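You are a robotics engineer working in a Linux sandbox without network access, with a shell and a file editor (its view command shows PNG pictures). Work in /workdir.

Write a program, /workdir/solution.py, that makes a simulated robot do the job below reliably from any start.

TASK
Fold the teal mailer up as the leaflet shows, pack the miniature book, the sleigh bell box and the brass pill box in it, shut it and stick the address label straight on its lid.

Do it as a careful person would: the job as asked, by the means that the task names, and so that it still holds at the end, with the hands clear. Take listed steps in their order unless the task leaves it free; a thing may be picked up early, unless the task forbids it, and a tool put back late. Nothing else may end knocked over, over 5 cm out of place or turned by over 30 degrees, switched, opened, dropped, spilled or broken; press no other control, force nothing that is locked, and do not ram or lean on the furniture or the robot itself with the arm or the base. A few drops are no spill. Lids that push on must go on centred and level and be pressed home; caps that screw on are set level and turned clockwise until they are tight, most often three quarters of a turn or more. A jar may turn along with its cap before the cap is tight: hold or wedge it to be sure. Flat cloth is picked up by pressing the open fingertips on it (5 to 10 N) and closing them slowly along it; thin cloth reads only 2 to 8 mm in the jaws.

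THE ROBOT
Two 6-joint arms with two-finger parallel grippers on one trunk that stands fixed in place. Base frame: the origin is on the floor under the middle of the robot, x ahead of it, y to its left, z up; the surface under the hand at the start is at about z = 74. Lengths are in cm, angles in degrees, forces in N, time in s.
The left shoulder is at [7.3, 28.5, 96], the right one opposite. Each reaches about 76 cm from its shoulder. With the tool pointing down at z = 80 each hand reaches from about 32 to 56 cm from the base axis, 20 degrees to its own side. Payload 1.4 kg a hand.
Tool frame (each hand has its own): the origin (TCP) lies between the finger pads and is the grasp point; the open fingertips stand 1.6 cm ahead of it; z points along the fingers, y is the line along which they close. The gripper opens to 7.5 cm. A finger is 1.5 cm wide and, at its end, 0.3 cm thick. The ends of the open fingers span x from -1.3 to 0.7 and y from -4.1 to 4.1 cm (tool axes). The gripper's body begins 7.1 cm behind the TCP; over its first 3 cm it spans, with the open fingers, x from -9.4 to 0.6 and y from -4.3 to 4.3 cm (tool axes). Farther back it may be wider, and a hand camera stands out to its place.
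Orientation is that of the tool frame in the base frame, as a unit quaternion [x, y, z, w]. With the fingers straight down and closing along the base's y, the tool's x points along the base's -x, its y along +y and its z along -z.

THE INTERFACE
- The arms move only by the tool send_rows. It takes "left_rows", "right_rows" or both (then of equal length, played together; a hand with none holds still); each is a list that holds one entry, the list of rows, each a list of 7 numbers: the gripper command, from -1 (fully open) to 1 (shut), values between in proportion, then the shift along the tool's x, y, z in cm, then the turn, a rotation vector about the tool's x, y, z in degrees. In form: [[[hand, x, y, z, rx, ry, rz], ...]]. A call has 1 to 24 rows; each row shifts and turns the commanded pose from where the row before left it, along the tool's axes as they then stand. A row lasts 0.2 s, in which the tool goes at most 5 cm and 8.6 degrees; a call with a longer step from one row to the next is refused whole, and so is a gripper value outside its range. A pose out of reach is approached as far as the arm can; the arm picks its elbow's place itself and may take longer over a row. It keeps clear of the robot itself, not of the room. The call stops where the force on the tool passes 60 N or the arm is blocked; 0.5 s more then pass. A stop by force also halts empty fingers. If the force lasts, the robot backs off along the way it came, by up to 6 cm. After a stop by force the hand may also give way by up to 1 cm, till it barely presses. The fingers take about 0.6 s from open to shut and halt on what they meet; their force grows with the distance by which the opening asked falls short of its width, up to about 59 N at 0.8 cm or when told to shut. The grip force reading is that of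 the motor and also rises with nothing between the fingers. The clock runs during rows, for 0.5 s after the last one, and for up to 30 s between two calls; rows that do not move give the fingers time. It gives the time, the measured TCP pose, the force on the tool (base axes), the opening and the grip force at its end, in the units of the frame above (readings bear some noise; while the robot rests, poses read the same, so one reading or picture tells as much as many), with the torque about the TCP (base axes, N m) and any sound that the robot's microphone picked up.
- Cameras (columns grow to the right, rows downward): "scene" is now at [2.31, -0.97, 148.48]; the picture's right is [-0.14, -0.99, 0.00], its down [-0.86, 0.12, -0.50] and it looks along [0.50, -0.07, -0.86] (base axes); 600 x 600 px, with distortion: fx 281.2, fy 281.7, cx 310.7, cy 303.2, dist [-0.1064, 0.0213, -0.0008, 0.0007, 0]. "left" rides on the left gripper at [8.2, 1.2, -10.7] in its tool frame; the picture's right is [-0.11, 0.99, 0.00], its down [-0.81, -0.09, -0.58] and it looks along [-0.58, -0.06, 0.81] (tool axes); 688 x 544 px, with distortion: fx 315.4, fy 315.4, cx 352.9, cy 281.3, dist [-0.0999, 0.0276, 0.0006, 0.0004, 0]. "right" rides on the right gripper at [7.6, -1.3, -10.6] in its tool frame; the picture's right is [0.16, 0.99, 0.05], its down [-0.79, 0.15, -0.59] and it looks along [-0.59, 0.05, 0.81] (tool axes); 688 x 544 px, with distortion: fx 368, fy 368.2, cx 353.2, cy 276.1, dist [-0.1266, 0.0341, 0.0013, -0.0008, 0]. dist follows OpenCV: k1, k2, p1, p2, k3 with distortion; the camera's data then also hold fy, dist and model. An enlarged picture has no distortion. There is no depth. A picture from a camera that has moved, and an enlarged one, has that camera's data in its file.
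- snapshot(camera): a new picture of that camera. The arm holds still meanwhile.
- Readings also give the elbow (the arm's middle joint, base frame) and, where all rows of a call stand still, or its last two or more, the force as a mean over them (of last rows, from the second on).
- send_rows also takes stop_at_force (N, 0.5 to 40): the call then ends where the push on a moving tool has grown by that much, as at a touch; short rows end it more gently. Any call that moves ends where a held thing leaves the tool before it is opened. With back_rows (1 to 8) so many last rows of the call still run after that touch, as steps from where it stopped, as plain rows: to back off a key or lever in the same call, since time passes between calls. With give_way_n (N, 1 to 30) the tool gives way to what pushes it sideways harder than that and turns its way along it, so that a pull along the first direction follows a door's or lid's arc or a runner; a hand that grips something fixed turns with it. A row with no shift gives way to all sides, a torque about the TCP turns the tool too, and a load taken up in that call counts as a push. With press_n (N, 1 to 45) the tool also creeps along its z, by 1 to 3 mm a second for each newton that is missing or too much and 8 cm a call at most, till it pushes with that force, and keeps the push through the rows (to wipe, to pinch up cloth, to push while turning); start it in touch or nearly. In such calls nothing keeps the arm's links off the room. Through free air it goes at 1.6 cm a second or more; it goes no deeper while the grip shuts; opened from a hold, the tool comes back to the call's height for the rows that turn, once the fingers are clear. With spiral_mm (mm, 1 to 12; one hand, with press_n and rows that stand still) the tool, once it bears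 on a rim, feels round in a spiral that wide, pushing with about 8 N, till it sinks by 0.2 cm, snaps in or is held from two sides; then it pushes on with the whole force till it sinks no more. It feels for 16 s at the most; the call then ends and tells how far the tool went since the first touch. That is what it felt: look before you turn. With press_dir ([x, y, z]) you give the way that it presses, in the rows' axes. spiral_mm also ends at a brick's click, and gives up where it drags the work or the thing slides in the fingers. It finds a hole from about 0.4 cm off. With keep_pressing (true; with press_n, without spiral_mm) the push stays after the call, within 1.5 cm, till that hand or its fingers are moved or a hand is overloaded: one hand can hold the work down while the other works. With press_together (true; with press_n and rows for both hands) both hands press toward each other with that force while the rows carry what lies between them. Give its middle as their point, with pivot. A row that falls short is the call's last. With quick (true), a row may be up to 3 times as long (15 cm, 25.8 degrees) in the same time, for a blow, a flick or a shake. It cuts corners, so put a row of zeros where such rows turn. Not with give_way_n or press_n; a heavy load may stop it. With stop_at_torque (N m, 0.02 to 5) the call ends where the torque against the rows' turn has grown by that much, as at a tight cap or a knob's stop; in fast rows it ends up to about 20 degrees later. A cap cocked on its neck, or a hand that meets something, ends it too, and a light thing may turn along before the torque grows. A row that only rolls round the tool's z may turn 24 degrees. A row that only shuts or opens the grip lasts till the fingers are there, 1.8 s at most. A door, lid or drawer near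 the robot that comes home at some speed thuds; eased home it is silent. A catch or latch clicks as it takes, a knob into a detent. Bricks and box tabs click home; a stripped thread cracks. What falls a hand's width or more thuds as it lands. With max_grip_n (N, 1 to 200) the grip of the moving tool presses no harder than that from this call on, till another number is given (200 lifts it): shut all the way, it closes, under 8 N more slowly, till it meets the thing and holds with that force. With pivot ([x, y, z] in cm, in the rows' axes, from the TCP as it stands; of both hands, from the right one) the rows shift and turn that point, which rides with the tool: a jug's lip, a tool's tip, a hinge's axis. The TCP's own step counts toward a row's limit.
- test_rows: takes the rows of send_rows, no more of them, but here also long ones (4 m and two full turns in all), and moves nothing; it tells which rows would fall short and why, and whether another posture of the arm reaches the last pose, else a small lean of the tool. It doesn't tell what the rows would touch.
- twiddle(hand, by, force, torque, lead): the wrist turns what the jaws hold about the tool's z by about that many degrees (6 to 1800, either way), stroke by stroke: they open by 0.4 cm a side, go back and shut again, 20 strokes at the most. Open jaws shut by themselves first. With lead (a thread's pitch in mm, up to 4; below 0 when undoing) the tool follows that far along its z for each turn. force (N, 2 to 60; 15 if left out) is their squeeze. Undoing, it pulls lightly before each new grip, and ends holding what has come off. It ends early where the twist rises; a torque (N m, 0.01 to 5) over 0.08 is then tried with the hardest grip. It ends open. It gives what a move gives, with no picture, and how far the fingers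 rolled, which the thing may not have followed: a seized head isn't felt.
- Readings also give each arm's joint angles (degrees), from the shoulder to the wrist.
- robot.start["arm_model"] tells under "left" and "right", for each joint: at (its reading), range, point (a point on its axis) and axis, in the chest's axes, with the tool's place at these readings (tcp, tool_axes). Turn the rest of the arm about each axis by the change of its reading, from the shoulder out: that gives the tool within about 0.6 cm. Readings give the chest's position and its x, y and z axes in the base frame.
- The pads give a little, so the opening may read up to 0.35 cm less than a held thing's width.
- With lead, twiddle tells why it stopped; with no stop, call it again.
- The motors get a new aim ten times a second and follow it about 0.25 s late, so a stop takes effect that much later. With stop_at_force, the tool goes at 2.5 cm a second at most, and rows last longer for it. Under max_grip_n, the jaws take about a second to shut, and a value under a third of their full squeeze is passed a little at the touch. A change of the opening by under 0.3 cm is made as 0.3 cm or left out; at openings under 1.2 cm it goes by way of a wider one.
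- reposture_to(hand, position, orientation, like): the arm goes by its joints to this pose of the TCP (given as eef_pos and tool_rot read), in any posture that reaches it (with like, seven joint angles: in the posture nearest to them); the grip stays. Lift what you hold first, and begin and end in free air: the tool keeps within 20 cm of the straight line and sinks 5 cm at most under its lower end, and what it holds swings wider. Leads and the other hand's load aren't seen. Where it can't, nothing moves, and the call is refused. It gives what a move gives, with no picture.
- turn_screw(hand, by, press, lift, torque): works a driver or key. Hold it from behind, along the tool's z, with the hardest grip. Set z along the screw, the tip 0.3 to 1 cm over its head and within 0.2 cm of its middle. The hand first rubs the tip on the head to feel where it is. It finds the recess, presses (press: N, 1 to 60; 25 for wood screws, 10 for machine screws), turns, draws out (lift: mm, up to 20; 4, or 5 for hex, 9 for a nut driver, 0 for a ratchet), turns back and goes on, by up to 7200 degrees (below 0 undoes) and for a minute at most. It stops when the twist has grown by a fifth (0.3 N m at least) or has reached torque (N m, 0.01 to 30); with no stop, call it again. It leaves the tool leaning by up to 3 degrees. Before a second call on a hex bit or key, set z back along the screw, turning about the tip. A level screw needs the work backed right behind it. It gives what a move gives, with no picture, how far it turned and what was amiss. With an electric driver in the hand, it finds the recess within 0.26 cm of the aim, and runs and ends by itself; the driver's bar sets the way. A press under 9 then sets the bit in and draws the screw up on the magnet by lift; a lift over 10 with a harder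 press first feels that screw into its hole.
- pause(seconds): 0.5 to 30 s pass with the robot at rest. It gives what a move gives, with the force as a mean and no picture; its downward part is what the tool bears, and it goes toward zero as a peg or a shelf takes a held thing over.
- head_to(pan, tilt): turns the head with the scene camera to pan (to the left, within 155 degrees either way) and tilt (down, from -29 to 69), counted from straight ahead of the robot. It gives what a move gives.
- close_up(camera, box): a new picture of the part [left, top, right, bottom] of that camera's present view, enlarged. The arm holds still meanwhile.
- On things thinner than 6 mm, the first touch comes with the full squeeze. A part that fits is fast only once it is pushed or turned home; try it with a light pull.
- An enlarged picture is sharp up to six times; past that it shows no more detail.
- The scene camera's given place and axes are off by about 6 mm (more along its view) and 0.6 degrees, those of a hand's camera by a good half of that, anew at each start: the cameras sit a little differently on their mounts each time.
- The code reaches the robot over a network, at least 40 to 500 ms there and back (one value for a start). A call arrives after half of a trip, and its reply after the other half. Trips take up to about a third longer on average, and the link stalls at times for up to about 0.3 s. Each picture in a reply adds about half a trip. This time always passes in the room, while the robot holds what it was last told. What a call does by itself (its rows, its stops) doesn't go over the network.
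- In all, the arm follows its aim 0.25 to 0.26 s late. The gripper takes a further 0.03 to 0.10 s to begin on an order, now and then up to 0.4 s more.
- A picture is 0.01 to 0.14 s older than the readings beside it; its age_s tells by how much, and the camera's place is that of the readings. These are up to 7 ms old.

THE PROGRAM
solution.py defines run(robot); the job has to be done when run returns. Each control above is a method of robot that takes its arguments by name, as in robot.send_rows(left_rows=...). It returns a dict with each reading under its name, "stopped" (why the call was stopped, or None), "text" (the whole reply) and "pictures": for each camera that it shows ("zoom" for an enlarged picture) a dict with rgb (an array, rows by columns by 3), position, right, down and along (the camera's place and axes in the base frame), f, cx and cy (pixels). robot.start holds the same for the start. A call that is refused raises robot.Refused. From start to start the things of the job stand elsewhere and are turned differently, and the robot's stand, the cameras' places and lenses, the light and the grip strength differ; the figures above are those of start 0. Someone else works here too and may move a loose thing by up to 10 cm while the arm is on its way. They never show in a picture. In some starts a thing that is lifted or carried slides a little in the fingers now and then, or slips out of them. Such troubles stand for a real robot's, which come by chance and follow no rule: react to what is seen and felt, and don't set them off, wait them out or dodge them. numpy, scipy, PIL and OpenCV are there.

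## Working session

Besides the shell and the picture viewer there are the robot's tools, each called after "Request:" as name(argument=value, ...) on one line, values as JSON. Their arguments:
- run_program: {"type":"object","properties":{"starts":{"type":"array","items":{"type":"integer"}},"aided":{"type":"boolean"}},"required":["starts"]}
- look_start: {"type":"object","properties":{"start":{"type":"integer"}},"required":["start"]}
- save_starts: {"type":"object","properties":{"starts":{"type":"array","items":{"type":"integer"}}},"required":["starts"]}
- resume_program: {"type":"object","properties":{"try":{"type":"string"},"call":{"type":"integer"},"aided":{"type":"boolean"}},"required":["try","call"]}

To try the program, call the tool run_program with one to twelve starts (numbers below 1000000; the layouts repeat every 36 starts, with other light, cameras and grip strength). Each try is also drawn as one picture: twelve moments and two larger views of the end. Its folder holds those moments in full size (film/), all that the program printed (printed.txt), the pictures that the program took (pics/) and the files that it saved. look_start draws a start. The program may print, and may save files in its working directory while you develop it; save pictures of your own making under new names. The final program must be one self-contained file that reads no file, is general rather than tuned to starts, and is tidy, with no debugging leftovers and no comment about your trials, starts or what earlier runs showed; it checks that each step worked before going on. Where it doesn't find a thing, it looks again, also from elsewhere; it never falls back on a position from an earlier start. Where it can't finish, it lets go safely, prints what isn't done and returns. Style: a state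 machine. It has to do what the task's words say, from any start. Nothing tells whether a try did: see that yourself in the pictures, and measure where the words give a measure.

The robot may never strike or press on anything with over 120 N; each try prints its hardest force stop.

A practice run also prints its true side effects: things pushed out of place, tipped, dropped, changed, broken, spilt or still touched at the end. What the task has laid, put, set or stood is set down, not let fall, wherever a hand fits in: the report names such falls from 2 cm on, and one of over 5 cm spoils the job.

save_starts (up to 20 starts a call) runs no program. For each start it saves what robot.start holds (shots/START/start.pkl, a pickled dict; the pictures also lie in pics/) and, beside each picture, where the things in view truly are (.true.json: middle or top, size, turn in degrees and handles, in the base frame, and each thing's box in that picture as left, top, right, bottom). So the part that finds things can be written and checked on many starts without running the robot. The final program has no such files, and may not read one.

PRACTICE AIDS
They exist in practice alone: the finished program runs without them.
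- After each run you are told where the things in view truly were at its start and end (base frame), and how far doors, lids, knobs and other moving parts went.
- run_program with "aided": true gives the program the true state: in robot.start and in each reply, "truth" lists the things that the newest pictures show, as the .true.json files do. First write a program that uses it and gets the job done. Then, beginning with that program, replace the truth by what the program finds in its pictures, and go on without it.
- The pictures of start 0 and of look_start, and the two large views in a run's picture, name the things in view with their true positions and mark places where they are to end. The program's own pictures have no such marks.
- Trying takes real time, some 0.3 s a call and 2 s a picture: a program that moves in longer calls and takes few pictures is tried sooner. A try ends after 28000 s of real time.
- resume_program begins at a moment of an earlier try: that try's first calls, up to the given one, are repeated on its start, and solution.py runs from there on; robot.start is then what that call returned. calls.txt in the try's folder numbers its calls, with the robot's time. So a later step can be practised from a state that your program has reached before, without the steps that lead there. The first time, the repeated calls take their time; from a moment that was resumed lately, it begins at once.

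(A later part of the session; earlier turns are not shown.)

```bash
cd /workdir && cat src/g_0hand.py src/g_fold.py
```

```text
# ---- Handling the mailer ---------------------------------------------------------------------------------------------

def sided(side, outward, back, heading=90.0):
    """A hand's orientation in the mailer's frame, given for the right hand and mirrored for the left."""
    return hand((side * outward, back), 90 + side * (heading - 90))


def pointing(wrist, bulge):
    """The orientation with the wrist in one direction from the fingertips and the bulge toward another."""
    z = -unit(wrist)
    x = -unit(bulge - z * (z @ bulge))
    return np.c_[x, np.cross(z, x), z]


def fingertip(R, toward, opening):
    """The inner corner of the finger that lies farther along a direction."""
    return TIP + np.sign(R[:, 1] @ toward) * opening / 2 * Y


class Crease:
    """Places and directions about one panel's crease, in the mailer's frame."""

    def __init__(self, name, angles, along):
        parent, point, outward, _ = PANELS[name]
        place = folded(angles)[parent]
        self.centre = apply(place, np.array([*point, CARD / 2]) + along * np.abs(np.cross(outward, Z)))
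        self.flat, self.up = place[:3, :3] @ outward, place[:3, 2]

    def out(self, angle):
        return polar(1, angle) @ [self.flat, self.up]

    def at(self, angle, radius, lift=0.0):
        return self.centre + radius * self.out(angle) + lift * self.out(angle + 90)


def flipped(room):
    return [(-x, *rest) for x, *rest in room]


# Free space that the hands need beside the mailer, as balls (x, y, z, radius) in its frame.
ROOM_FOR_BACK = [(-25, y, 4, 1.5) for y in (-5, 4)] + [(-34, 0, 10.4, 2.8), (-32, -3, 18, 5), (23, 7, 4.5, 2.6)]
ROOM_FOR_EARS = [(-24, y, 7, 4) for y in (-14, -6, 6, 11)] + [(-19, 11, 9, 4)]
ROOM_FOR_FLAP = [(26, y, 1, 1.2) for y in (-2, 2)] + [(32, y, 7, 3.7) for y in (-12, -6, 0, 8)] + [(-24, 4, 15, 4.5)]
ROOM_FOR_PACKING = [(19, y, 1, 3) for y in (-6, 0, 6, 12)]
ROOM_FOR_LID = [(-27, y, 12.5, 3) for y in (2, 8, 14)] + [(-16, y, 3, 3) for y in (-6, 0, 6)]
# Nooks in the blank's edge that take a fingertip: x, y, z and the direction in which each opens.
NOOKS = {s: [(s * x, y, 0, 90 + s * (way - 90)) for x, y, way in
             ((15.7, -6.85, -45), (11.2, 12.65, 22), (15.7, 6.85, 45), (9.5, 23.5, 37))] for s in (-1, 1)}
NOOK_PAIRS = [(NOOKS[-1][1], NOOKS[1][1])] + [(NOOKS[s][0], other) for s in (-1, 1) for other in NOOKS[-s][1:]]


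class Handling(Bench):
    """Ways to hold the mailer and to move it about."""

    def station(self, point, R, opening=None, push=(0, 0, 0), spot=TIP):
        """A station that is given in the mailer's frame."""
        return Station(self.mailer.T @ tip_at(point, R, spot), opening, self.mailer.T[:3, :3] @ push)

    def pin(self, arm, point, R, opening=0.0, force=26.0):
        """Presses the mailer onto the table with a hand's fingertips."""
        point = np.array([*point, CARD][:3])
        R = max((turn(X, -lean) @ R for lean in range(0, 16, 3)),
                key=lambda R: min(arm.camera_room(self.station(point, R, push=-force * Z)), 1.2))
        for _ in range(3):
            place = self.mailer.T
            self.swing({arm: self.station(point + 6 * Z - 4 * R[:, 2], R, opening)})
            self.look(slide=1.0)
            if apart(place, self.mailer.T)[0] < 1.5:
                break
        self.sight(arm)
        self.rig.move({arm: [self.station(point + 1.5 * Z, R)]})
        self.rig.move({arm: [self.station(point - 0.5 * Z, R)]}, 3)
        for load in (8, force):
            self.feel(f'pin before {load}', arm)
            self.rig.move({arm: [self.station(point - 0.65 * Z, R, push=-load * Z)]}, 4)
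            if apart(arm.pose() @ pose(p=TIP), arm.aim @ pose(p=TIP))[0] > 2.2:
                raise Trouble("the fingertips slip off the mailer")
        self.feel('pinned', arm)

    def withdraw(self, *sides):
        """Takes hands to rest one after the other, first lifting one that pins the mailer."""
        for arm in map(self.arms.get, sides):
            if arm.push[2] < 0:
                shifts = 0.6 * Z, 2 * Z, 7 * Z - 4 * arm.aim[:3, 2]
                self.rig.move({arm: [pose(p=shift) @ arm.aim for shift in shifts]})
            self.rest(arm)

    def shut(self, arm, stations, force, speed=10.0):
        """Shuts a hand along stations with a limited force; gives the opening once the fingers stand still."""
        self.rig.move({arm: stations + stations[-1:] * 4}, speed, max_grip_n=force)
        for _ in range(4):
            before = arm.opening
            self.rig.move({arm: stations[-1:] * 3})
            log('shut', before, arm.opening)
            if before - arm.opening < 0.06:
                break
        return arm.opening

    def work(self, arm, stations, speed):
        """Moves one hand while the other, which pins the mailer, leans against half of its push."""
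        other = self.arms[-arm.side]
        braces = [Station(other.aim, None, (-x / 2, -y / 2, other.push[2])) for _, _, (x, y, _) in stations]
        self.rig.move({arm: stations, other: braces}, speed)

    def steer(self, arm, stations, speed, lowest=0.0):
        """Works along stations down to a height, adding to each push most of what held the hand back before."""
        extra = np.zeros(3)
        for T, opening, push in stations:
            self.work(arm, [Station(T, opening, push + extra)], speed)
            self.peek(f'steer {(arm.pose() - arm.aim)[:3, 3].round(1)}', arm)
            if arm.pose()[2, 3] < lowest:
                break
            extra = np.clip(extra + 0.7 * (arm.pushing() - arm.push), -5, 5)

    def clearance(self, room):
        """A function that tells for a place by how much the mailer and the room beside it run into things."""
        places = np.array([*folded(self.mailer.angles).values()])
        rim = [(*apply(places[k], point), 1.8) for point, k in zip(RIM[::5], RIM_PANEL[::5])
               if math.hypot(*point[:2]) > 10]
        balls = np.array(rim + list(room))
        weights = np.repeat([2.0, 1.0], [len(rim), len(room)])
        pillars = [(Boxes([(frame, np.vstack([corners + 99 * Z, corners - 99 * Z]))]),
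                    apply(frame, corners)[:, 2].max() - self.table) for frame, corners in self.fixtures.values()]

        def crowding(T):
            middles, (heights, radii) = apply(T, balls[:, :3]), balls.T[2:]
            overlap = weights * np.max([np.minimum(radii - pillar.gaps(middles), 4 * (top + radii - heights))
                                        for pillar, top in pillars], axis=0)
            return sum(part.max(initial=0) ** 2 for part in (overlap[balls[:, 0] > 0], overlap[balls[:, 0] <= 0]))

        return crowding

    def best_place(self, ideal, room, yaws=(0,), nearer=0.0):
        """The place near an ideal one that leaves the most room."""
        crowding = self.clearance(room)

        def shifted(x, y, yaw):
            return twist([x, y, 0, 0, 0, yaw], ideal[:3, 3]) @ ideal

        return shifted(*min(product((-nearer, 0, 1, 2, 3), range(-20, 23), yaws),
                            key=lambda move: crowding(shifted(*move)) + np.square(np.divide(move, (3, 18, 6))).sum()))

    def plan_drag(self, goal, pairs):
        """Chooses a pair of holds, and for each hand the most upright orientation that has room."""
        places = [self.mailer.T, goal]
        obstacles, halfway = [self.obstacles(place=place) for place in places], between(*places, 0.5)

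        def hooks(arm, hold, line):
            swivel = math.degrees(math.atan2(*(apply(halfway, hold[:3]) - arm.kinematics.base)[1::-1]))
            for heading, lean in product(range(-90, 91, 30), (-12, 0, 8, 16, 24, 32)):
                R = turn(Z, swivel) @ hand((-lean, 0), heading)
                merit = min(1.5, np.linalg.norm(line) / 2 - np.abs(unit(line) @ R) @ (10.7, 4, 0))
                if merit > 0:
                    merit = min(merit, *(arm.room(tip_at(apply(place, hold[:3] + lift * Z), R), around)
                                         for place, around in zip(places, obstacles) for lift in (0, 5)))
                    yield merit - 0.03 * abs(lean) - 0.2 * abs(unit(line) @ R[:, 0]), (hold, R)

        plans = []
        for rank, pair in enumerate(pairs):
            holds = sorted(np.array(pair), key=lambda hold: -apply(halfway, hold[:3])[1])
            line = halfway[:3, :3] @ (holds[0] - holds[1])[:3]
            if unit(line)[1] > 0.55:
                merits, chosen = zip(*(max(hooks(arm, hold, line), key=lambda found: found[0])
                                       for arm, hold in zip(self.arms.values(), holds)))
                plans.append((min(merits) + unit(line)[1] - 0.3 * (rank > 0), dict(zip(self.arms.values(), chosen))))
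        if not plans:
            raise Trouble("the mailer offers no hold for both hands")
        log('plan', *[(round(float(m), 1), *[(*h[:2].tolist(), round(math.degrees(math.acos(-R[2, 2] * .999999)))) for h, R in p.values()]) for m, p in sorted(plans, key=lambda p: -p[0])[:1]])
        return max(plans, key=lambda plan: plan[0])[1]

    def drag(self, goal, pairs, squeeze=0.0):
        """Slides the mailer to a place between both hands' fingertips, which skim the table without rubbing on it."""
        start, hooks = self.mailer.T, self.plan_drag(goal, pairs)
        lifts = dict.fromkeys(hooks, 0.0)

        def on(arm, share, out=0.0, lift=0.0, down=0.0):
            (hold, R), T = hooks[arm], between(start, goal, share)
            outward, lowest = T[:3, :3] @ turn(Z, hold[3]) @ X, TIP - np.clip(3 * R[2], -1, 1) * (0.4, 0.2, 0)
            return Station(tip_at(apply(T, hold[:3]) + out * outward + (lift + lifts[arm]) * Z, R, lowest),
                           0.0, -down * Z - squeeze * (out == 0) * outward)

        def both(steps, speed):
            self.rig.move({arm: [on(arm, *step) for step in steps] for arm in hooks}, speed)

        self.swing({arm: on(arm, 0, 1.5, 6) for arm in hooks})
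        both([(0, 1.5, 1.2)], 10)
        both([(0, 1.5, 0), (0, 1.5, -0.4, 1.0)], 2)
        levels = {arm: arm.pose()[2, 3] + 0.05 for arm in hooks}
        lifts.update({arm: levels[arm] - on(arm, 0).pose[2, 3] for arm in hooks})
        log('touch', np.array([*lifts.values()]))
        travel = 0.1 + max(apart(on(arm, 0).pose, on(arm, 1).pose)[0] for arm in hooks)
        shares = np.linspace(0, 1 + 0.3 / travel, math.ceil(travel / 1.5) + 1)
        for step in [(0, 1.5), *zip(shares), (shares[-1],)]:
            both([step], 3)
            log('skim', *[np.r_[(arm.pose() - arm.aim)[:2, 3], arm.pose()[2, 3] - levels[arm], lifts[arm]] for arm in hooks])
            for arm in hooks:
                height = arm.pose()[2, 3] - levels[arm]
                if np.linalg.norm((arm.aim - arm.pose())[:2, 3]) > 0.7:
                    lifts[arm] += 0.1
                    levels[arm] += max(height, 0)
                elif height > 0.13:
                    lifts[arm] -= height - 0.07
        both([(1, 0.6), (1, 1.0, 1.0)], 3)
        both([(1, 1.5, 7)], 12)
        self.mailer.T = goal
        self.rest(*hooks)
        self.look(slide=3)
        log('dragged', goal[:2, 3], rotvec(goal)[2], truth_text())

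    def work_place(self, nearest, span, room):
        """A place nearby, within a span from right to left if it can be, where the mailer faces the robot."""
        self.look()
        x, y = np.clip(apply(self.mailer.T, 5 * Y)[:2] - (5, 0), (nearest, span[0]), (43, span[1]))
        goal = self.best_place(pose(turn(Z, -90), (x, y, self.table)), room, range(-9, 10, 3), x - nearest)
        log('goal', goal[:2, 3], rotvec(goal)[2])
        return goal

    def lies_at(self, goal, slack=1.0):
        return np.divide(apart(self.mailer.T, goal), (1.3, 3.5)).max() < slack

    def place_blank(self):
        """Turns the blank to face the robot, stroke by stroke, and slides it to where it has room."""
        if self.mailer.angles["front"] > 60:
            return self.slide_box((-3, 5), ROOM_FOR_BACK)
        goal, slack = self.work_place(39.5, (-3, 5), ROOM_FOR_BACK), 1.0
        for _ in range(8):
            if self.lies_at(goal, slack):
                return True
            step, askew = goal, apart(self.mailer.T, goal)[1]
            if askew > 40:
                middle, share = pose(p=5 * Y), 1 / math.ceil(askew / 40)
                step = self.best_place(between(self.mailer.T @ middle, goal @ middle, share) @ inv(middle), [])
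            elif self.lies_at(goal, 4):
                slack += 0.5
            self.drag(step, NOOK_PAIRS)
        return False


# ---- Folding ---------------------------------------------------------------------------------------------------------

class Folding(Handling):
    """The steps that turn the blank into an open box."""

    def pry_wing(self, thrust):
        """Bends the lid's right wing up by the friction of a fingertip on its edge, easing the thrust as it rises."""
        arm, crease, R = self.rig.right, Crease(("wing", 1), {}, 19.6), turn(Y, 8) @ hand((0, -28), 78)
        spot, angle = fingertip(R, X, 5.5), max(self.mailer.angles["wing", 1], 0)

        def edge(out, up, inward=0.0, down=0.0):
            return self.station(crease.at(0, WING + out, up - CARD), R, 5.5, -inward * X - down * Z, spot)

        def lifted(a, inward, up):
            push = up * crease.out(a + 90) - inward * crease.out(a)
            return self.station(hinge + WING * crease.out(a), R, 5.5, push, spot)

        def fingertip_now():
            return apply(inv(self.mailer.T) @ arm.pose(), spot)

        self.swing({arm: edge(1.0, 4.0)})
        self.work(arm, [edge(0.9, 0.45), edge(0.8, 0, 0, 1)], 3)
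        self.work(arm, [edge(-0.2, 0, 2.5, down) for down in (1, 1, 1, 2)], 1.5)
        self.work(arm, [edge(-0.2, 0, thrust - 1, down) for down in (3.5, 3.5, 2, 1)], 3)
        self.feel('pushed', arm)
        hinge, up = fingertip_now() - WING * crease.out(angle), 0.5
        for _ in range(18):
            self.work(arm, [lifted(angle + 4, np.interp(angle, (14, 26), (thrust, 5.5)), up)] * 2, 3)
            chord = fingertip_now() - hinge
            self.feel(f'up {up:.1f} {angle:.0f}', arm)
            if abs(np.linalg.norm(chord) - WING) > 0.8:
                break
            before, angle = angle, math.degrees(math.atan2(chord[2], chord[0]))
            up += 0.6 * (angle - before < 6)
            if angle > 44:
                break
        self.peek(f'pry {angle:.0f}', arm)
        self.work(arm, [edge(-0.8, 3.0, 1.5), edge(0.7, 3.6), edge(1.0, 6.0)], 4)

    def lift_wing(self):
        """Leaves the lid's right wing raised far enough for the fingers to take hold of it."""
        wing = ("wing", 1)
        self.look({"front": (0, 100), "back": (0, 100), wing: (-10, 110)})
        if self.mailer.angles["back"] < 10 and self.mailer.angles[wing] < 15:
            self.pin(self.rig.left, (-5, 17), hand((-25, -28), 75))
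            for thrust in (9.5, 11.0, 12.0, 12.0):
                self.pry_wing(thrust if self.mailer.angles[wing] < 4 else 5.5)
                self.look({wing: (0, 110)}, arms=[self.rig.right])
< truncated lines 289-380 >
...and makes way halfway."""
        arm, back = self.rig.right, max(self.mailer.angles["back"], 0)
        if self.back_stands():
            return True
        self.pin(self.rig.left, (-4, -1), hand((-25, -22), 85))
        self.pinch_wing(back)
        self.work(arm, [self.on_wing(max(angle, back), push=2.6) for angle in (8, 20, 30, 45, 60, 78)], 5)
        self.peek(78, arm)
        self.work(arm, [self.on_wing(60, push=1), self.on_wing(max(42, back))], 5)
        self.mailer.angles.update({"back": max(42, back), ("wing", 1): 19})
        self.withdraw(-1)
        self.pin(self.rig.left, (-21.8, -0.6), hand((-17, 0), 0), OPEN, 30)
        self.work(arm, [self.on_wing(max(angle, back), push=2.3) for angle in (55, 70, 85, 100, 115, 128, 139)], 5)
        self.peek(139, arm)
        self.rig.wait(12)
        self.work(arm, [self.on_wing(angle) for angle in (130, 115, 100, 85)], 6)
        self.release_wing(85)
        self.mailer.angles["back"] = 78
        self.withdraw(1, -1)
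        self.look({"front": (50, 110), "back": (0, 110), ("wing", 1): (-20, 40)}, 3)
        return self.back_stands()

    def push_ear(self, ear, over):
        """Swings an ear to an angle, holds it there and lets it spring back."""
        (kind, s), arm, start = ear, self.arms[ear[1]], self.mailer.angles[ear]
        front = kind == "front ear"
        crease = Crease(ear, self.mailer.angles, -7.0 if front else 7.0)
        upward = Crease(ear, self.mailer.angles, -8.0 if front else 8.0).centre - crease.centre
        fixtures = Boxes(self.fixtures.values())
        wing = Boxes([box for name, *box in zip(NAMES, self.mailer.places(), OUTLINES) if name == ("wing", s)])
        # The hand's leans and heading: the usual first ones, the last ones, and first ones that dodge obstacles.
        if front:
            usual, last, dodges = (40, -12, 98), (55, -8, 120), block((40,), (-12, -7, -2, 3), (98,))
        else:
            usual, last, dodges = (35, 5, 93), (50, -33, 53), block((22, 35), range(-35, 6, 10), (0, 45, 93, 120))

        def leaning(first, angle, gap=0.0, force=0.0, beyond=0.0):
            R = sided(s, *(np.interp(angle, (0, 160), pair) for pair in zip(first, last)))
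            radius = np.interp(angle, (0, 90, 150), (3.5, 3.8, 4.3)) + beyond
            clear = max(1.1 + 0.05 * abs(first[1] - usual[1]) - 0.28 * beyond, 0.6 * beyond) + 0.3 * self.attempt
            point = crease.at(angle, radius, -0.6 - gap * clear) + beyond * upward
            return self.station(point, R, 0.0, force * crease.out(angle + 90))

        def merit(first):
            stations = leaning(first, start, 1, beyond=3), leaning(first, start, 1), backed(leaning(first, 70), 7)
            rooms = [min(arm.room(T, fixtures), 4 * arm.room(T, wing) + 2.5) for T, _, _ in stations]
            return min(2.5, *rooms) - np.abs(first - usual) @ (0.015, 0.015, 0.003)

        dodge = max(dodges, key=merit)
        on = partial(leaning, dodge)
        self.swing({arm: on(start, 1, beyond=3)})
        self.work(arm, [on(start, 1), on(start)], 6)
        self.work(arm, [on(angle, force=1.6) for angle in np.linspace(start + 12, over, 8)], 4)
        self.peek(f'ear {dodge} {merit(dodge):.1f}', arm)
        self.rig.wait(5)
        self.work(arm, [on(angle) for angle in np.linspace(over - 15, 70, 4)] + [backed(on(70), 7)], 7)

    def fold_ears(self, s):
        """Folds in those of one side's two ears that do not stand square yet."""
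        ears = {("front ear", s): 156, ("back ear", s): 162}
        self.look(dict.fromkeys(ears, (-10, 130)))
        loose = [ear for ear in ears if self.mailer.angles[ear] < 84]
        if loose:
            self.slide_box((-7, 7), ROOM_FOR_EARS if s < 0 else flipped(ROOM_FOR_EARS))
            self.pin(self.arms[-s], (-2.5 * s, -1), sided(-s, 0, -25), 5.0)
            for ear in loose:
                self.push_ear(ear, ears[ear] + 3 * self.attempt)
                self.mailer.angles[ear] = 92
            self.withdraw(s, -s)
            self.look({"front": (40, 100), "back": (40, 100), **dict.fromkeys(ears, (0, 130))})
        return all(self.mailer.angles[ear] >= 84 - 2 * self.attempt for ear in ears)

    def behind_flap(self, s, angle, radius=10.3, force=0.0):
        """The shut fingertips' station on a circle about a side flap's lowest crease."""
        crease, R = Crease(("outer", s), {}, -0.3), sided(s, np.interp(angle, (20, 110), (38, 20)), -22)
        return self.station(crease.at(angle, radius), R, 0.0, force * crease.out(angle + 90))

    def look_at_side(self, s):
        self.look({} if s in self.seated else {("outer", s): (0, 92), ("top", s): (0, 100), ("inner", s): (0, 110)})

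    def curl(self, s):
        """How far a side wall's inner half is rolled over; 180 is all the way."""
        return self.mailer.angles["top", s] + self.mailer.angles["inner", s]

    def raise_flap(self, s):
        """Tips the box up by its front wall, gets the other hand's fingertips under a side flap and bends that up."""
        arm, holder = self.arms[s], self.arms[-s]

        def on(angle, radius=10.3, force=0.0):
            return self.behind_flap(s, angle, radius / 2 if self.curl(s) > 70 else radius, force)

        self.look_at_side(s)
        if self.mailer.angles["outer", s] < 25:
            self.grip_front(-s)
            self.swing({arm: on(20, 16.5)})
            self.rig.move({holder: [self.on_front(-s, tip=4.5)] * 3, arm: [on(15, 15.5), on(3, 14.2), on(4, 12.0)]}, 4)
            self.peek('under', arm)
            self.rig.move({holder: [self.on_front(-s, tip=4.5), self.on_front(-s, down=6.0)],
                           arm: [on(12, 11.0, 0.5), on(25, force=1.5)]}, 3)
            self.work(arm, [on(angle, force=1.5) for angle in (35, 50, 65, 80, 92)], 4)
            self.peek('bent', arm)
            self.work(arm, [on(70), on(45), on(25, 15)], 8)
            self.release_front(-s)
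            self.withdraw(s)
            self.look_at_side(s)
        return self.mailer.angles["outer", s] >= 25

    def press_ears(self, s):
        """Stands the front and back walls upright by pressing the fingers' flanks down on the two ears of one side."""
        arm, walls, place = self.arms[s], ("front", "back"), self.mailer.T
        creases = [*walls, *((wall + " ear", s) for wall in walls)]

        def spots(angles, along):
            places = folded(dict(zip(creases, angles)))
            x, y = np.array([12.42, 11.76]) + along * np.array([2.48, -1.36])
            return [apply(places[ear], (s * x, way * y, CARD / 2)) for ear, way in zip(creases[2:], (-1, 1))]

        def on(angles, force=0.0, lift=0.0, shift=0.0):
            near, far = spots(angles, along)
            R = turn(np.cross(Y, unit(far - near)), math.degrees(1)) @ sided(s, 45, 0, 0)
            point = (near + far) / 2 + (shift, 0, lift - 0.025 * force)
            return self.station(point, R, np.linalg.norm(far - near) - 0.25, -force * Z, FLANK)

        start, goal = np.array([self.mailer.angles[name] for name in creases]), np.array([88.0, 88.0, 91.0, 91.0])
        along = next((t for t in np.arange(0.3, 1, 0.02) if np.linalg.norm(np.subtract(*spots(start, t))) < 7.6), 1.0)
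        force, shift = 17.0, 0.0
        self.swing({arm: on(start, lift=7)})
        self.rig.move({arm: [on(start, lift=1.0)]})
        self.rig.move({arm: [on(start + share * (goal - start), share * force) for share in np.linspace(0, 1, 9)]}, 2)
        for tolerance in (3, 4, 5, 7):
            self.peek(f'pressed {force:.0f} {shift:.1f}', arm)
            self.look(dict.fromkeys(walls, (50, 100)), arms=self.arms.values())
            lack = 88 - np.array([self.mailer.angles[wall] for wall in walls])
            if apart(place, self.mailer.T)[0] > 1.6 or np.abs(lack).max() > 15:
                break
            if np.abs(lack).max() < tolerance:
                return
            goal[:2], force = np.minimum(goal[:2] + 0.7 * lack, 95), min(force + 1.2 * lack.mean(), 26)
            shift += (inv(place) @ (on(goal, force).pose - arm.pose()))[0, 3]
            self.rig.move({arm: [on(goal, force, shift=shift)] * 5}, 2)
        raise Trouble("the front and back walls do not stand upright")

    def roll_side(self, s):
        """Stands a side wall up and rolls its inner half over the ears, while the other hand holds the mailer."""
        arm, holder, self.rig.clicks = self.arms[s], self.arms[-s], 0

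        def rolling(angle, lean, gap=9.0):
            top, radius = min(angle - 12, 90), np.interp(angle, (62, 85, 102, 135, 150), (3.6, 2.4, 2.0, 3.0, 4.2))
            roll = Crease(("inner", s), {("outer", s): 89, ("top", s): top}, -0.3)
            push = 13 / (radius + 0.3) * roll.out(angle - top + 90) * [angle < 90, 1, 1] - (gap < 1) * 2.0 * s * X
            point, R = roll.at(angle - top, radius, -0.15), sided(s, lean, -25)
            opening = min(OPEN, (HALF_LONG + CARD / 2 + gap - s * point[0]) / math.cos(math.radians(lean)))
            return self.station(point, R, opening, push, fingertip(R, -s * X, opening))

        def gathering(angle, force=0.0):
            crease, R = Crease(("outer", s), {}, -0.3), sided(s, np.interp(angle, (40, 89), (45, 18)), -25)
            push = force * crease.out(angle + 90)
            return self.station(crease.at(angle, 5.0, -0.2), R, OPEN, push, fingertip(R, s * X, OPEN))

        def pinching(opening, lean, down=0.0):
            R, push = sided(s, -lean, -25), 0.1 * lean * s * X - down * Z
            return self.station((10.1 * s, -0.3, 1.1), R, opening, push, fingertip(R, s * X, max(opening, 1.1)))

        start = self.mailer.angles["outer", s]
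        if self.curl(s) > 70:
            self.swing({arm: raised(backed(gathering(start - 20), 4), 4)})
            self.work(arm, [gathering(start - 20), gathering(start - 5)], 6)
            self.work(arm, [gathering(angle, 2.5) for angle in np.linspace(start + 5, 89, 4)], 3)
        else:
            self.swing({arm: self.behind_flap(s, start - 15, 13)})
            self.work(arm, [self.behind_flap(s, angle, force=force)
                            for angle, force in np.linspace((start - 10, 0), (108, 1.2), 6)], 4)
            self.work(arm, [rolling(62, 20)], 1.5)
            self.work(arm, [rolling(75, 24), rolling(85, 27), rolling(85, 27, 0)], 3)
        self.peek('rolling', arm)
        for _ in range(3):
            place = self.mailer.T
            self.mailer.angles.update({("top", s): 70, ("inner", s): 20})
            self.look({("outer", s): (60, 92)}, 2.5)
            if apart(place, self.mailer.T)[0] < 0.35:
                break
            braced = Station(pose(p=0.4 * (place - self.mailer.T)[:3, 3]) @ holder.aim, None, holder.push)
            self.rig.move({arm: [rolling(85, 27, 0)], holder: [braced]}, 2)
            self.feel('followed', arm, holder)
        self.work(arm, [rolling(102, 24, 0), rolling(118, 15, 0), rolling(135, 6, 0.1)], 2)
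        self.peek('135', arm)
        self.work(arm, [rolling(150, 1, 0.2), *[pinching(3.6, 2, 2.5)] * 3], 2)
        self.peek('low', arm)
        rocking = [pinching(0.0, lean, 1) for lean in np.repeat([2, -5, 2], [6, 2, 4])]
        for force in (22, 36, 60):
            self.rig.move({arm: rocking}, 1, max_grip_n=force)
            self.peek('squeezed', arm)
            if arm.opening < 1.15:
                break
        if not 0.6 < arm.opening < 1.15:
            raise Trouble("a side wall does not roll over")
        self.mailer.angles.update({"front": 89, "back": 90, ("outer", s): 90, ("top", s): 90, ("inner", s): 90,
                                   ("front ear", s): 90, ("back ear", s): 90})
        self.rig.move({arm: [pinching(1.5, 2)] * 4})
        return self.seat_tabs(s)

    def seat_tabs(self, s):
        """The fingers hold a rolled wall's tabs over their slots without clamping it; the palm clicks them home."""
        arm = self.arms[s]

        def palming(lift, opening, force=0.0):
            point = EAR_X * s, -3.3, 6.7 + lift - 0.02 * force
            return self.station(point, sided(s, 0, -46), opening, -force * Z, PALM)

        for opening, load in ((0.88, 0), (0.88, 7), (0.95, 0), (0.8, 12), (0.8, 0), (0.95, 4), (1.02, 0), (0.7, 7)):
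            self.rig.move({arm: [palming(0.8, arm.grip), *[palming(0.8, 1.5)] * 3]}, 2, PALM)
            self.rig.move({arm: [palming(0.8 * (load == 0), gap, load) for gap in [1.5] + [opening] * 5]}, 2, PALM)
            self.peek(f'leaned {opening}', arm)
            self.rig.move({arm: [palming(0, opening, 27)] * 4}, 2, PALM)
            self.peek(f'palm {apply(inv(self.mailer.T) @ arm.pose(), PALM).round(1)}', arm)
            if self.rig.clicks >= 2:
                self.seated.add(s)
                break
        leaving = [palming(0, opening, 3), *[palming(0, 2.5, 3)] * 4, palming(2, 4), palming(8, 4)]
        self.rig.move({arm: leaving}, 5, PALM, max_grip_n=200)
        self.withdraw(s, -s)
        log('clicks', self.rig.clicks)
        self.look_at_side(s)
        return s in self.seated or self.mailer.angles["outer", s] > 82 and self.curl(s) > 170

    def first_side(self):
        if 1 in self.seated:
            return True
        self.look({(ear, s): (70, 120) for ear in ("front ear", "back ear") for s in (-1, 1)})
        self.look({"front": (40, 100), "back": (40, 100)})
        self.press_ears(-1)
        return self.roll_side(1)

    def second_side(self):
        if -1 in self.seated:
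            return True
        self.pin(self.rig.right, (5.5, -0.5), sided(1, 10, -23))
        return self.roll_side(-1)

    def on_front(self, s, opening=0.0, height=3.4, tip=0.0, down=0.0):
        """A hand's station astride the front wall, with the box tipped toward that hand's side."""
        angle, tipped = min(self.mailer.angles["front"], 90), about(20 * s * X, s * Y, tip)
        R = tipped[:3, :3] @ turn(X, 90 - angle) @ sided(s, 20, 0, 180)
        return self.station(apply(tipped, Crease("front", {}, -1.8 * s).at(angle, height)), R, opening, -down * Z)

    def grip_front(self, s):
        arm = self.arms[s]
        self.swing({arm: self.on_front(s, 4.5, 11)})
        self.rig.move({arm: [self.on_front(s, 4.5)]}, 6)
        if not 0.1 < self.shut(arm, [self.on_front(s)], 22) < 0.8:
            raise Trouble("the fingers miss the front wall")

    def release_front(self, s):
        away = [self.on_front(s), *[self.on_front(s, 4.0)] * 5, self.on_front(s, 4.0, 11)]
        self.rig.move({self.arms[s]: away}, max_grip_n=200)
        self.withdraw(s)

    def slide_box(self, span, room):
        """Takes the box by its front wall and slides it, facing the robot, to where it has room."""
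        goal = self.work_place(40.5, span, room)
        if not self.lies_at(goal, 1.2):
            self.grip_front(1)
            self.mailer.T = goal
            self.rig.move({self.rig.right: [self.on_front(1)] * 4}, 5)
            self.release_front(1)
            self.look()
        return self.lies_at(goal, 2)
```

```bash
cd /workdir && cat src/a_base.py src/d_rig.py; cat src/z_dev.py
```

```text
"""Folds a teal mailer, packs three things in it, shuts it and sticks the address label on its lid.

A model of the mailer's cut pattern is fitted to the pictures. It tells where the mailer lies and how far each
crease is folded, and it serves as the target against which both arms are calibrated. All hand poses are planned
in the mailer's frame; forces come from commanding the soft joints beyond those poses. Job is the state machine.

Lengths are in cm, angles in degrees and forces in N. A side s is -1 for the left and 1 for the right.
"""
import math
import re
from collections import namedtuple
from contextlib import suppress
from functools import partial
from itertools import product

import cv2
import numpy as np
from scipy.spatial.transform import Rotation

HANDS = ("left", "right")
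X, Y, Z = np.eye(3)


# ---- Geometry --------------------------------------------------------------------------------------------------------

def unit(v):
    v = np.asarray(v, float)
    return v / np.linalg.norm(v)


def turn(axis, degrees):
    return cv2.Rodrigues(np.radians(degrees) * np.asarray(axis, float))[0]


def rotvec(R):
    return np.degrees(Rotation.from_matrix(R[:3, :3]).as_rotvec())


def pose(R=np.eye(3), p=(0, 0, 0)):
    T = np.eye(4)
    T[:3, :3], T[:3, 3] = R, p
    return T


def inv(T):
    return pose(T[:3, :3].T, -T[:3, :3].T @ T[:3, 3])


def apply(T, points):
    return np.asarray(points, float) @ T[:3, :3].T + T[:3, 3]


def about(point, axis, degrees):
    """The motion that turns about an axis through a point."""
    R = turn(axis, degrees)
    return pose(R, point - R @ np.asarray(point, float))


def twist(x, centre=np.zeros(3)):
    """The motion for a shift x[:3] and a rotation vector x[3:] about a centre."""
    return pose(p=x[:3]) @ about(centre, x[3:], 1.0)


def block(xs, ys, zs):
    return np.array(list(product(xs, ys, zs)), float)


def between(A, B, share):
    return pose(A[:3, :3] @ turn(rotvec(inv(A) @ B), share), A[:3, 3] + share * (B[:3, 3] - A[:3, 3]))


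def apart(A, B):
    """The distance and the angle between two poses."""
    return np.linalg.norm(A[:3, 3] - B[:3, 3]), np.linalg.norm(rotvec(inv(A) @ B))


def polar(size, degrees):
    return size * np.array([math.cos(math.radians(degrees)), math.sin(math.radians(degrees))])


# ---- Arms and their moves --------------------------------------------------------------------------------------------

class Trouble(Exception):
    """A step of the job cannot be carried out."""


OPEN = 7.5
FRICTION_LAG = np.array([0.14, 0.33, 0.27, 0.2, 0.3, 0.3])
JOINT_STIFFNESS = np.array([78.0, 78.0, 78.0, 11.0, 11.0, 11.0])
# Spots of the hand in its tool frame.
TIP, FLANK, PALM = np.array([(0.1, 0.0, 1.6), (-1.6, 0.0, 0.9), (0.6, 0.0, -7.1)])
MID_POSTURE = np.array([0.0, 30.0, 100.0, 35.0, 0.0, 0.0])
# Spreads of an arm's errors: joint zeros, gains and bends, swivel play, link lengths, base, camera aim.
ARM_SPREAD = np.repeat([2.5, 0.25, 0.2, 0.15, 0.23, 0.9, 0.8, 0.3], [6, 6, 6, 1, 4, 3, 3, 3])


class Boxes:
    """Obstacles, each given by a frame and the corners that it bounds."""

    def __init__(self, boxes):
        self.frames = np.array([inv(frame) for frame, _ in boxes])
        self.low, self.high = (np.array([[bound(corners, 0)] for _, corners in boxes]) for bound in (np.min, np.max))

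    def gaps(self, points):
        """Each point's distance from the nearest box, negative inside."""
        local = points @ self.frames[:, :3, :3].transpose(0, 2, 1) + self.frames[:, None, :3, 3]
        beyond = np.maximum(self.low - local, local - self.high)
        return (np.linalg.norm(np.maximum(beyond, 0), axis=2) + np.minimum(beyond.max(2), 0)).min(0)


CHEST = Boxes([(np.eye(4), block((-12, 15), (-42, 42), (79, 84))), (np.eye(4), block((-12, 10), (-7, 7), (84, 150))),
               *((pose(p=(6, y, 84)), block((-5, 5), (-5, 5), (0, 16))) for y in (-30, 30))])
# Shifts of the hand at the start and at the end of a swing.
DETOURS = sorted(product((0 * Z, 8 * Z, 15 * Z, 8 * X, 8 * Z - 7 * X), repeat=2), key=lambda pair: np.abs(pair).sum())

# A hand's pose, its opening (None keeps it) and the force in newtons that its fingertips exert there.
Station = namedtuple("Station", "pose opening push", defaults=(None, (0.0, 0.0, 0.0)))


class Arm:
    """An arm's readings and command, and the calibration that links them to the hand's true pose."""

    def __init__(self, start, name):
        self.name, self.side = name, 1 if name == "right" else -1
        self.kinematics = Kinematics(start, name)
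        self.read(start)
        self.command, self.grip, self.adrift = self.reading, self.opening, True
        self.given_mount = inv(self.reading) @ Picture(start["pictures"][name]).T
        self.camera_at = self.given_mount[:3, 3]
        self.errors, self.lead = np.zeros(len(ARM_SPREAD)), np.zeros(6)
        self.sightings = []
        self.aim, self.push = self.pose(), np.zeros(3)

    def read(self, reply):
        self.reading = pose(Rotation.from_quat(reply[self.name + "_tool_rot"]).as_matrix(),
                            reply[self.name + "_eef_pos"])
        self.opening = reply[self.name + "_opening"]

    def mount(self):
        return pose(self.given_mount[:3, :3] @ turn(self.errors[29:], 1.0), self.camera_at)

    def model(self, q, play, slopes=False):
        """The true tool pose at these joint readings, and if asked how it changes with the errors."""
        e = self.errors
        swing = (q - MID_POSTURE - [35 * self.side, 0, 0, 0, 0, 0]) / [50, 50, 50, 50, 50, 80]
        T, points, axes = self.kinematics.chain(
            q + e[:6] + e[6:12] * swing + e[12:18] * swing ** 2 + np.eye(6)[0] * e[18] * play)
        links = np.diff(points[:5], axis=0) / self.kinematics.lengths[:, None]
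        T = twist(e[23:29], points[0]) @ pose(p=e[19:23] @ links) @ T
        if not slopes:
            return T
        camera = T @ self.mount()
        joints = np.c_[np.radians(np.cross(axes, camera[:3, 3] - points)), axes]
        base = np.c_[np.radians(np.cross(np.eye(3), camera[:3, 3] - points[0])), np.eye(3)]
        return T, np.vstack([joints, joints * swing[:, None], joints * swing[:, None] ** 2, joints[0] * play,
                             np.c_[links, 0 * links], np.eye(6)[:3], base,
                             np.c_[np.zeros((3, 3)), camera[:3, :3].T]]).T

    def play(self):
        return self.lead[0] / FRICTION_LAG[0]

    def at(self, q):
        return self.model(q, self.play())

    def pose(self):
        return self.at(self.kinematics.solve(self.reading)[0])

    def joints_for(self, T):
        """The joint readings at which the hand truly has this pose, and their spare range."""
        q, spare = self.kinematics.solve(T)
        for _ in range(3):
            q, spare = self.kinematics.solve(self.kinematics.chain(q + self.errors[:6])[0]
                                             @ inv(self.model(q, self.play())) @ T, self.errors[:6])
        return q, spare

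    def within_reach(self, T, spot=TIP, spare=3.0, most=20):
        """The pose, leaned toward the shoulder and rolled about a spot of the hand as far as the joints need."""
        point = apply(T, spot)
        axis = unit(np.cross(point - self.kinematics.base, Z))
        for lean in range(most):
            option = about(point, axis, lean) @ T
            q, left = self.joints_for(option)
            excess = abs(q[5]) + spare + 0.5 - self.kinematics.range[5, 1]
            if 0 < excess < 15:
                option = option @ about(spot, Z, -excess * np.sign(q[5]))
                left = self.joints_for(option)[1]
            if left >= spare:
                return option
        return T

    def give(self, q, spot=TIP):
        """By how many degrees each joint yields to a newton at a spot of the hand, along each axis."""
        T, points, axes = self.kinematics.chain(q)
        return np.degrees(np.cross(axes, apply(T, spot) - points) / 100 / JOINT_STIFFNESS[:, None])

    def pushing(self):
        """The force that the fingertips exert, from how far the joints lag behind their command."""
        q, wanted = (self.kinematics.solve(T)[0] for T in (self.reading, self.command))
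        return np.linalg.lstsq(self.give(q), wanted - self.lead - q, rcond=None)[0]

    def solids(self):
        """Convex hulls around the arm; the first five, the gripper, show in its own camera."""
        T, half = self.pose(), self.opening / 2
        parts = [block((-9.7, 0.9), (-4.6, 4.6), (-10.5, -6.8))]
        for s in (-1, 1):
            parts += [np.vstack([block((-0.6, 0.8), (half - 0.15, half + 0.45), (1.75,)),
                                 block((-6.5, 0.9), (half - 0.15, half + 2.2), (-4.4,))]) * [1, s, 1],
                      block((-9.6, 0.9), (half - 0.15, half + 2.4), (-7, -4.2)) * [1, s, 1]]
        parts += [block((-8, -1), (-3.5, 3.5), (-20, -10)),
                  np.vstack([block((-1, 0), (-1.2, 1.2), (-13, -10)),
                             self.camera_at + block((-2, 3), (-2.3, 2.3), (-3.5, 1))])]
        joints, cube = self.kinematics.chain(self.kinematics.solve(T)[0])[1], block(*[(-4, 4)] * 3)
        return [apply(T, part) for part in parts] + [np.vstack([a + cube, b + cube])
                                                     for a, b in zip(joints[1:4], joints[2:5])]

    def gaps(self, q, opening, obstacles):
        """About how many cm a posture keeps from the joints' ends, and each part from the chest and obstacles."""
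        def balls(T, joints):
            return np.vstack([joints[2:5], (joints[2] + joints[3]) / 2, apply(T, parts)])

        parts = np.vstack([self.camera_at, block((-8, -4.4, -1), (-3.5, 3.5), (-8,)),
                           *(block((x,), (-opening / 2, opening / 2), (z,)) for x, z in ((-1.5, -3), (0, 1)))])
        radii = np.repeat([4, 2, 0.6], [4, 9, 2])
        true = balls(self.at(q), self.kinematics.chain(q + self.errors[:6])[1])
        chest = np.minimum(CHEST.gaps(true), CHEST.gaps(balls(*self.kinematics.chain(q)[:2]))) - 1.5
        nearest = np.minimum(obstacles.gaps(true), chest)
        return np.r_[((self.kinematics.range - q[:, None]) * [-1, 1]).min() / 3, nearest - radii]

    def room(self, T, obstacles):
        """The least of those gaps at a pose, the fingers' apart."""
        q, spare = self.joints_for(T)
        return min(spare / 3, self.gaps(q, OPEN, obstacles)[:-4].min())

    def camera_room(self, station):
        """How far the camera keeps from the chest in the pose that is commanded to get a station's push."""
        q = self.joints_for(station.pose)[0]
        return CHEST.gaps(apply(self.kinematics.chain(q + self.give(q) @ station.push)[0], [self.camera_at]))[0] - 4

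    def way(self, end, opening, obstacles, speed):
        """Postures, a row apart, that lead to an end posture directly or else by the freest detour."""
        start, best = self.joints_for(self.aim)[0], None
        wanted = np.minimum(np.minimum(self.gaps(start, opening, obstacles), self.gaps(end, opening, obstacles)), 2.5)
        for first, last in DETOURS:
            marks = [start, *(self.joints_for(pose(p=shift) @ self.at(q))[0]
                              for shift, q in ((first, start), (last, end)) if np.any(shift)), end]
            postures = []
            for a, b in zip(marks, marks[1:]):
                poses = [self.at(q) for q in np.linspace(a, b, 5)]
                rows = 4 * max(max(np.divide(apart(A, B), (0.2 * speed, 7.6))) for A, B in zip(poses, poses[1:]))
                postures += [*np.linspace(a, b, max(1, math.ceil(rows)) + 1)[1:]]
            lack = max((wanted - self.gaps(q, opening, obstacles)).max() for q in postures)
            if best is None or lack < best[0] - 0.3:
                best = lack, postures
            if best[0] < 0.6:
                break
        log('way', self.name, best[0], first, last) if best[0] > .6 else 0
        return best[1]

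    def calibrate(self):
        """Fits the errors to the camera poses that were measured against the mailer."""
        for _ in range(5):
            H, g = np.diag(ARM_SPREAD ** -2.0), -self.errors / ARM_SPREAD ** 2
            for q, play, seen, spread in self.sightings:
                T, J = self.model(q, play, slopes=True)
                camera = T @ self.mount()
                miss = np.r_[seen[:3, 3] - camera[:3, 3], rotvec(seen @ inv(camera))]
                weight = np.linalg.inv(spread + 0.08 ** 2 * np.eye(6))
                H, g = H + J.T @ weight @ J, g + J.T @ weight @ miss
            self.errors = self.errors + np.linalg.solve(H, g)


class Rig:
    """Moves the hands along paths of true poses and takes pictures."""

    def __init__(self, robot):
        self.robot = robot
        self.left, self.right = (Arm(robot.start, name) for name in HANDS)
        self.arms = {-1: self.left, 1: self.right}
        self.scene_mount = np.eye(4)
        self.clicks = 0

    def take(self, reply):
        for arm in self.arms.values():
            arm.read(reply)
        self.clicks += reply["text"].count("click")
        return reply

    def wait(self, seconds=0.5):
        self.take(self.robot.pause(seconds=seconds))

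    def move(self, paths, speed=10.0, bearing=TIP, **options):
        """Leads hands through their stations or plain poses, all in step; bearing is the spot that pushes."""
        tracks = {arm: [Station(arm.aim, arm.grip, arm.push)] for arm in paths}
        for stations in zip(*paths.values()):
            legs = {}
            for arm, station in zip(paths, stations):
                start, (T, opening, push) = tracks[arm][-1], station if isinstance(station, tuple) else Station(station)
                legs[arm] = (start, Station(T, start.opening if opening is None else opening, np.array(push, float)))
            rows = max(max(np.divide((*apart(a.pose, b.pose), np.linalg.norm(a.push - b.push)),
                                     (0.2 * speed, min(7.0, 2.5 + 0.5 * speed), 2.5))) for a, b in legs.values())
            rows = max(1, math.ceil(rows - 0.02))
            for arm, (a, b) in legs.items():
                tracks[arm] += [Station(between(a.pose, b.pose, share), a.opening + share * (b.opening - a.opening),
                                        a.push + share * (b.push - a.push)) for share in np.arange(1, rows + 1) / rows]
        return self.follow({arm: track[1:] for arm, track in tracks.items()}, bearing, **options)

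    def follow(self, tracks, bearing=TIP, **options):
        """Sends tracks of stations that lie a row apart, once all of them are known to be within reach."""
        tracks = {arm: [Station(arm.within_reach(T), *rest) for T, *rest in track] for arm, track in tracks.items()}
        joints = {arm: [arm.joints_for(T) for T, _, _ in [Station(arm.aim)] + track] for arm, track in tracks.items()}
        for arm, postures in joints.items():
            worst = min(postures[1:], key=lambda posture: posture[1])
            if worst[1] < 0.5:
                raise Trouble(f"the {arm.name} hand cannot reach along its path (joints {worst[0].round()})")
        first = 0
        while first < len(next(iter(tracks.values()))):
            rows = {arm.name + "_rows": [[self.row(arm, track[k], joints[arm][k][0], joints[arm][k + 1][0], bearing)
                                          for k in range(first, min(first + 24, len(track)))]]
                    for arm, track in tracks.items()}
            idle = {arm: arm.reading for arm in self.arms.values() if arm not in tracks}
            reply = self.take(self.robot.send_rows(**rows, **options))
            # A thing that leaves the fingers, or a pose that is barely missed, only interrupts the move.
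            hitch = re.search(r"row (\d+).*(held thing left|short by 0\.\d cm and [0-3]\.)", reply["text"])
            first += int(hitch[1]) if hitch else 24
            if reply["stopped"] or "out of reach" in reply["text"]:
                # A stop sets the commanded poses of both hands to the measured ones.
                for arm in self.arms.values() if reply["stopped"] else tracks:
                    arm.command, arm.adrift = idle.get(arm, arm.reading), True
                    if not hitch:
                        arm.aim, arm.push = arm.pose(), np.zeros(3)
                if not hitch:
                    raise Trouble(f"a move was cut short ({reply['stopped'] or 'out of reach'})")
                for arm in idle:
                    self.follow({arm: [Station(arm.aim, arm.grip, arm.push)] * 2})

    def anchor(self, arm):
        """Gives a resting arm its commanded pose anew, since a stopped call leaves that pose in doubt."""
        self.take(self.robot.reposture_to(hand=arm.name, position=arm.command[:3, 3].tolist(),
                                          orientation=Rotation.from_matrix(arm.command[:3, :3]).as_quat().tolist()))
        arm.adrift = False

    @staticmethod
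    def row(arm, station, before, after, bearing):
        """The row for one step; each joint's command leads by what friction and the push hold it back."""
        arm.aim, arm.grip, arm.push = station
        arm.lead = np.clip(arm.lead + after - before, -FRICTION_LAG, FRICTION_LAG)
        command = arm.kinematics.chain(after + arm.lead + arm.give(after, bearing) @ arm.push)[0]
        step = inv(arm.command) @ command
        shift, spin = step[:3, 3], rotvec(step)
        share = 1 / max(1.0, np.linalg.norm(shift) / 4.9, np.linalg.norm(spin) / 8.5)
        arm.command = arm.command @ pose(turn(spin, share), shift * share)
        return [float(v) for v in (np.clip(1 - 2 * arm.grip / OPEN, -1, 1), *shift * share, *spin * share)]

    def picture(self, arm=None, box=None):
        """A picture from a hand's camera or the head's, with the camera's calibrated pose."""
        name = arm.name if arm else "scene"
        if box is None:
            picture = Picture(self.robot.snapshot(camera=name)["pictures"][name])
        else:
            picture = Picture(self.robot.close_up(camera=name, box=[int(v) for v in box])["pictures"]["zoom"])
        picture.arm = arm
        if arm:
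            arm.reading = picture.T @ inv(arm.given_mount)
            picture.T = arm.pose() @ arm.mount()
        else:
            picture.T = picture.T @ self.scene_mount
        for other in self.arms.values():
            picture.hide(other.solids()[:5] if other is arm else other.solids())
        return picture


import pickle, traceback, time, glob
np.set_printoptions(precision=2, suppress=True, linewidth=220)
LOG = None
def log(*a):
    global LOG
    if LOG is None: LOG = open('log.txt', 'w')
    print(f'[{Spy.n}]', *[round(float(x), 2) if isinstance(x, (float, np.floating)) else x for x in a], file=LOG, flush=True)
SHORT = {'front wall': 'front', 'back wall': 'back', 'lid': 'lid', 'tuck flap': 'tuck'}
for _w, _s in (('left', -1), ('right', 1)):
    SHORT.update({f'{_w} outer wall': ('outer', _s), f'{_w} wall top': ('top', _s), f'{_w} inner wall': ('inner', _s), f'{_w} front ear': ('front ear', _s), f'{_w} back ear': ('back ear', _s), f'{_w} lid wing': ('wing', _s)})
def nm(n): return n if isinstance(n, str) else {'outer': 'O', 'top': 'T', 'inner': 'I', 'front ear': 'FE', 'back ear': 'BE', 'wing': 'W'}[n[0]] + 'l r'[n[1] + 1]
def fmt(a, least=.9): return ' '.join(f'{nm(n)}={a[n]:.0f}' for n in NAMES if n in a and abs(a[n]) > least)
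def truth_text():
    a, m = parse(Spy.truth)
    return fmt({k: v for k, v in a.items() if abs(v - 90) > (7 if 'ear' in k[0] else 6 if k[0] in ('top', 'inner') else 4) or k in ('lid', 'tuck') or k[0] == 'wing'}, 2.5) + (f" @{m['centre'][0]},{m['centre'][1]},{m['yaw']:.0f}" + f" tilt{m['tilt']}" * (m['tilt'] > 0) if m else '')
def parse(truth):
    a, m = {}, None
    for t in truth or []:
        if t['name'][12:] in SHORT and t['name'].startswith('teal'): a[SHORT[t['name'][12:]]] = t['now']
        if t['name'] == 'teal mailer': m = t
    return a, m
class Spy:
    n = 0; truth = None; still = False
    def __init__(s, robot): s.r = robot; s.start = robot.start; s.Refused = robot.Refused
    def __getattr__(s, name):
        def f(**k):
            r = getattr(s.r, name)(**k); Spy.n += 1
            if r['pictures']:
                Spy.truth = (Spy.truth if Spy.still else []) + (r.get('truth') or [])
            Spy.still = bool(r['pictures'])
            extra = [l for l in r['text'].splitlines() if not l.startswith(('left_', 'right_', 'clock', 'chest', 'head pan', 'stops so far', 'left joints allow', 'right joints allow'))]
            if extra and not r['pictures']: log('TEXT', extra)
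            return r
        return f
_pic = Rig.picture
def _picture(self, arm=None, box=None):
    p = _pic(self, arm, box); tag = f'p{Spy.n:03d}_{arm.name[0] if arm else "s"}'
    cv2.imwrite(tag + '.jpg', p.rgb[..., ::-1], [cv2.IMWRITE_JPEG_QUALITY, 97, cv2.IMWRITE_JPEG_SAMPLING_FACTOR, cv2.IMWRITE_JPEG_SAMPLING_FACTOR_444])
    m = JOB.mailer
    pickle.dump(dict(T=p.T, focal=p.focal, centre=p.centre, dist=p.dist, hidden=cv2.imencode('.png', p.hidden)[1], truth=Spy.truth, M=m and (m.T, dict(m.angles)), hands={a.side: (a.pose(), a.opening) for a in self.arms.values()}), open(tag + '.pk', 'wb'))
    return p
Rig.picture = _picture
def plain(o):
    if type(o).__module__ == Arm.__module__ and not isinstance(o, type): return {'__c': type(o).__name__, **{k: plain(v) for k, v in vars(o).items() if k not in ('robot', 'teal', 'arm', 'arms', 'troubles')}}
    return o
def unplain(d):
    if isinstance(d, dict) and '__c' in d:
        o = object.__new__(globals()[d['__c']]); vars(o).update({k: unplain(v) for k, v in d.items() if k != '__c'}); return o
    return d
def restore(path, robot):
    state, d = pickle.load(open(path, 'rb')); job = unplain(d)
    job.arms = job.rig.arms = {-1: job.rig.left, 1: job.rig.right}; job.rig.robot = robot; vars(job).setdefault('seated', set()); job.troubles = Trouble, getattr(robot, 'Refused', Trouble), ValueError
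    return state, job
def run(robot):
    global JOB
    robot = Spy(robot)
    if robot.start.get('clock', 1) > 0:
        clock = lambda r: float(open(f'/workdir/runs/{r[0]}/calls.txt').readlines()[int(r[1]) - 1].split()[1])
        r = min([(x + '::').split(':') for x in RESUME.split()], key=lambda r: abs(clock(r) - robot.start['clock']))
        state, job = restore(f'/workdir/runs/{r[0]}/ck{int(r[1]):03d}.pkl', robot); Spy.n = int(r[1]); state, stop = r[2].replace('_', ' ') or FROM or state, r[3].replace('_', ' ') or STOP
    else:
        state, stop, job = None, STOP, Job(robot)
    JOB = job
    full = lambda n: n and next(k for k in job.states() if n in k)
    try:
        job.run(full(state), full(stop) or None)
        log('END cpu', time.process_time())
    except Exception:
        log('\n'.join(l for l in traceback.format_exc().splitlines() if l.strip(' ~^'))[-700:])
```

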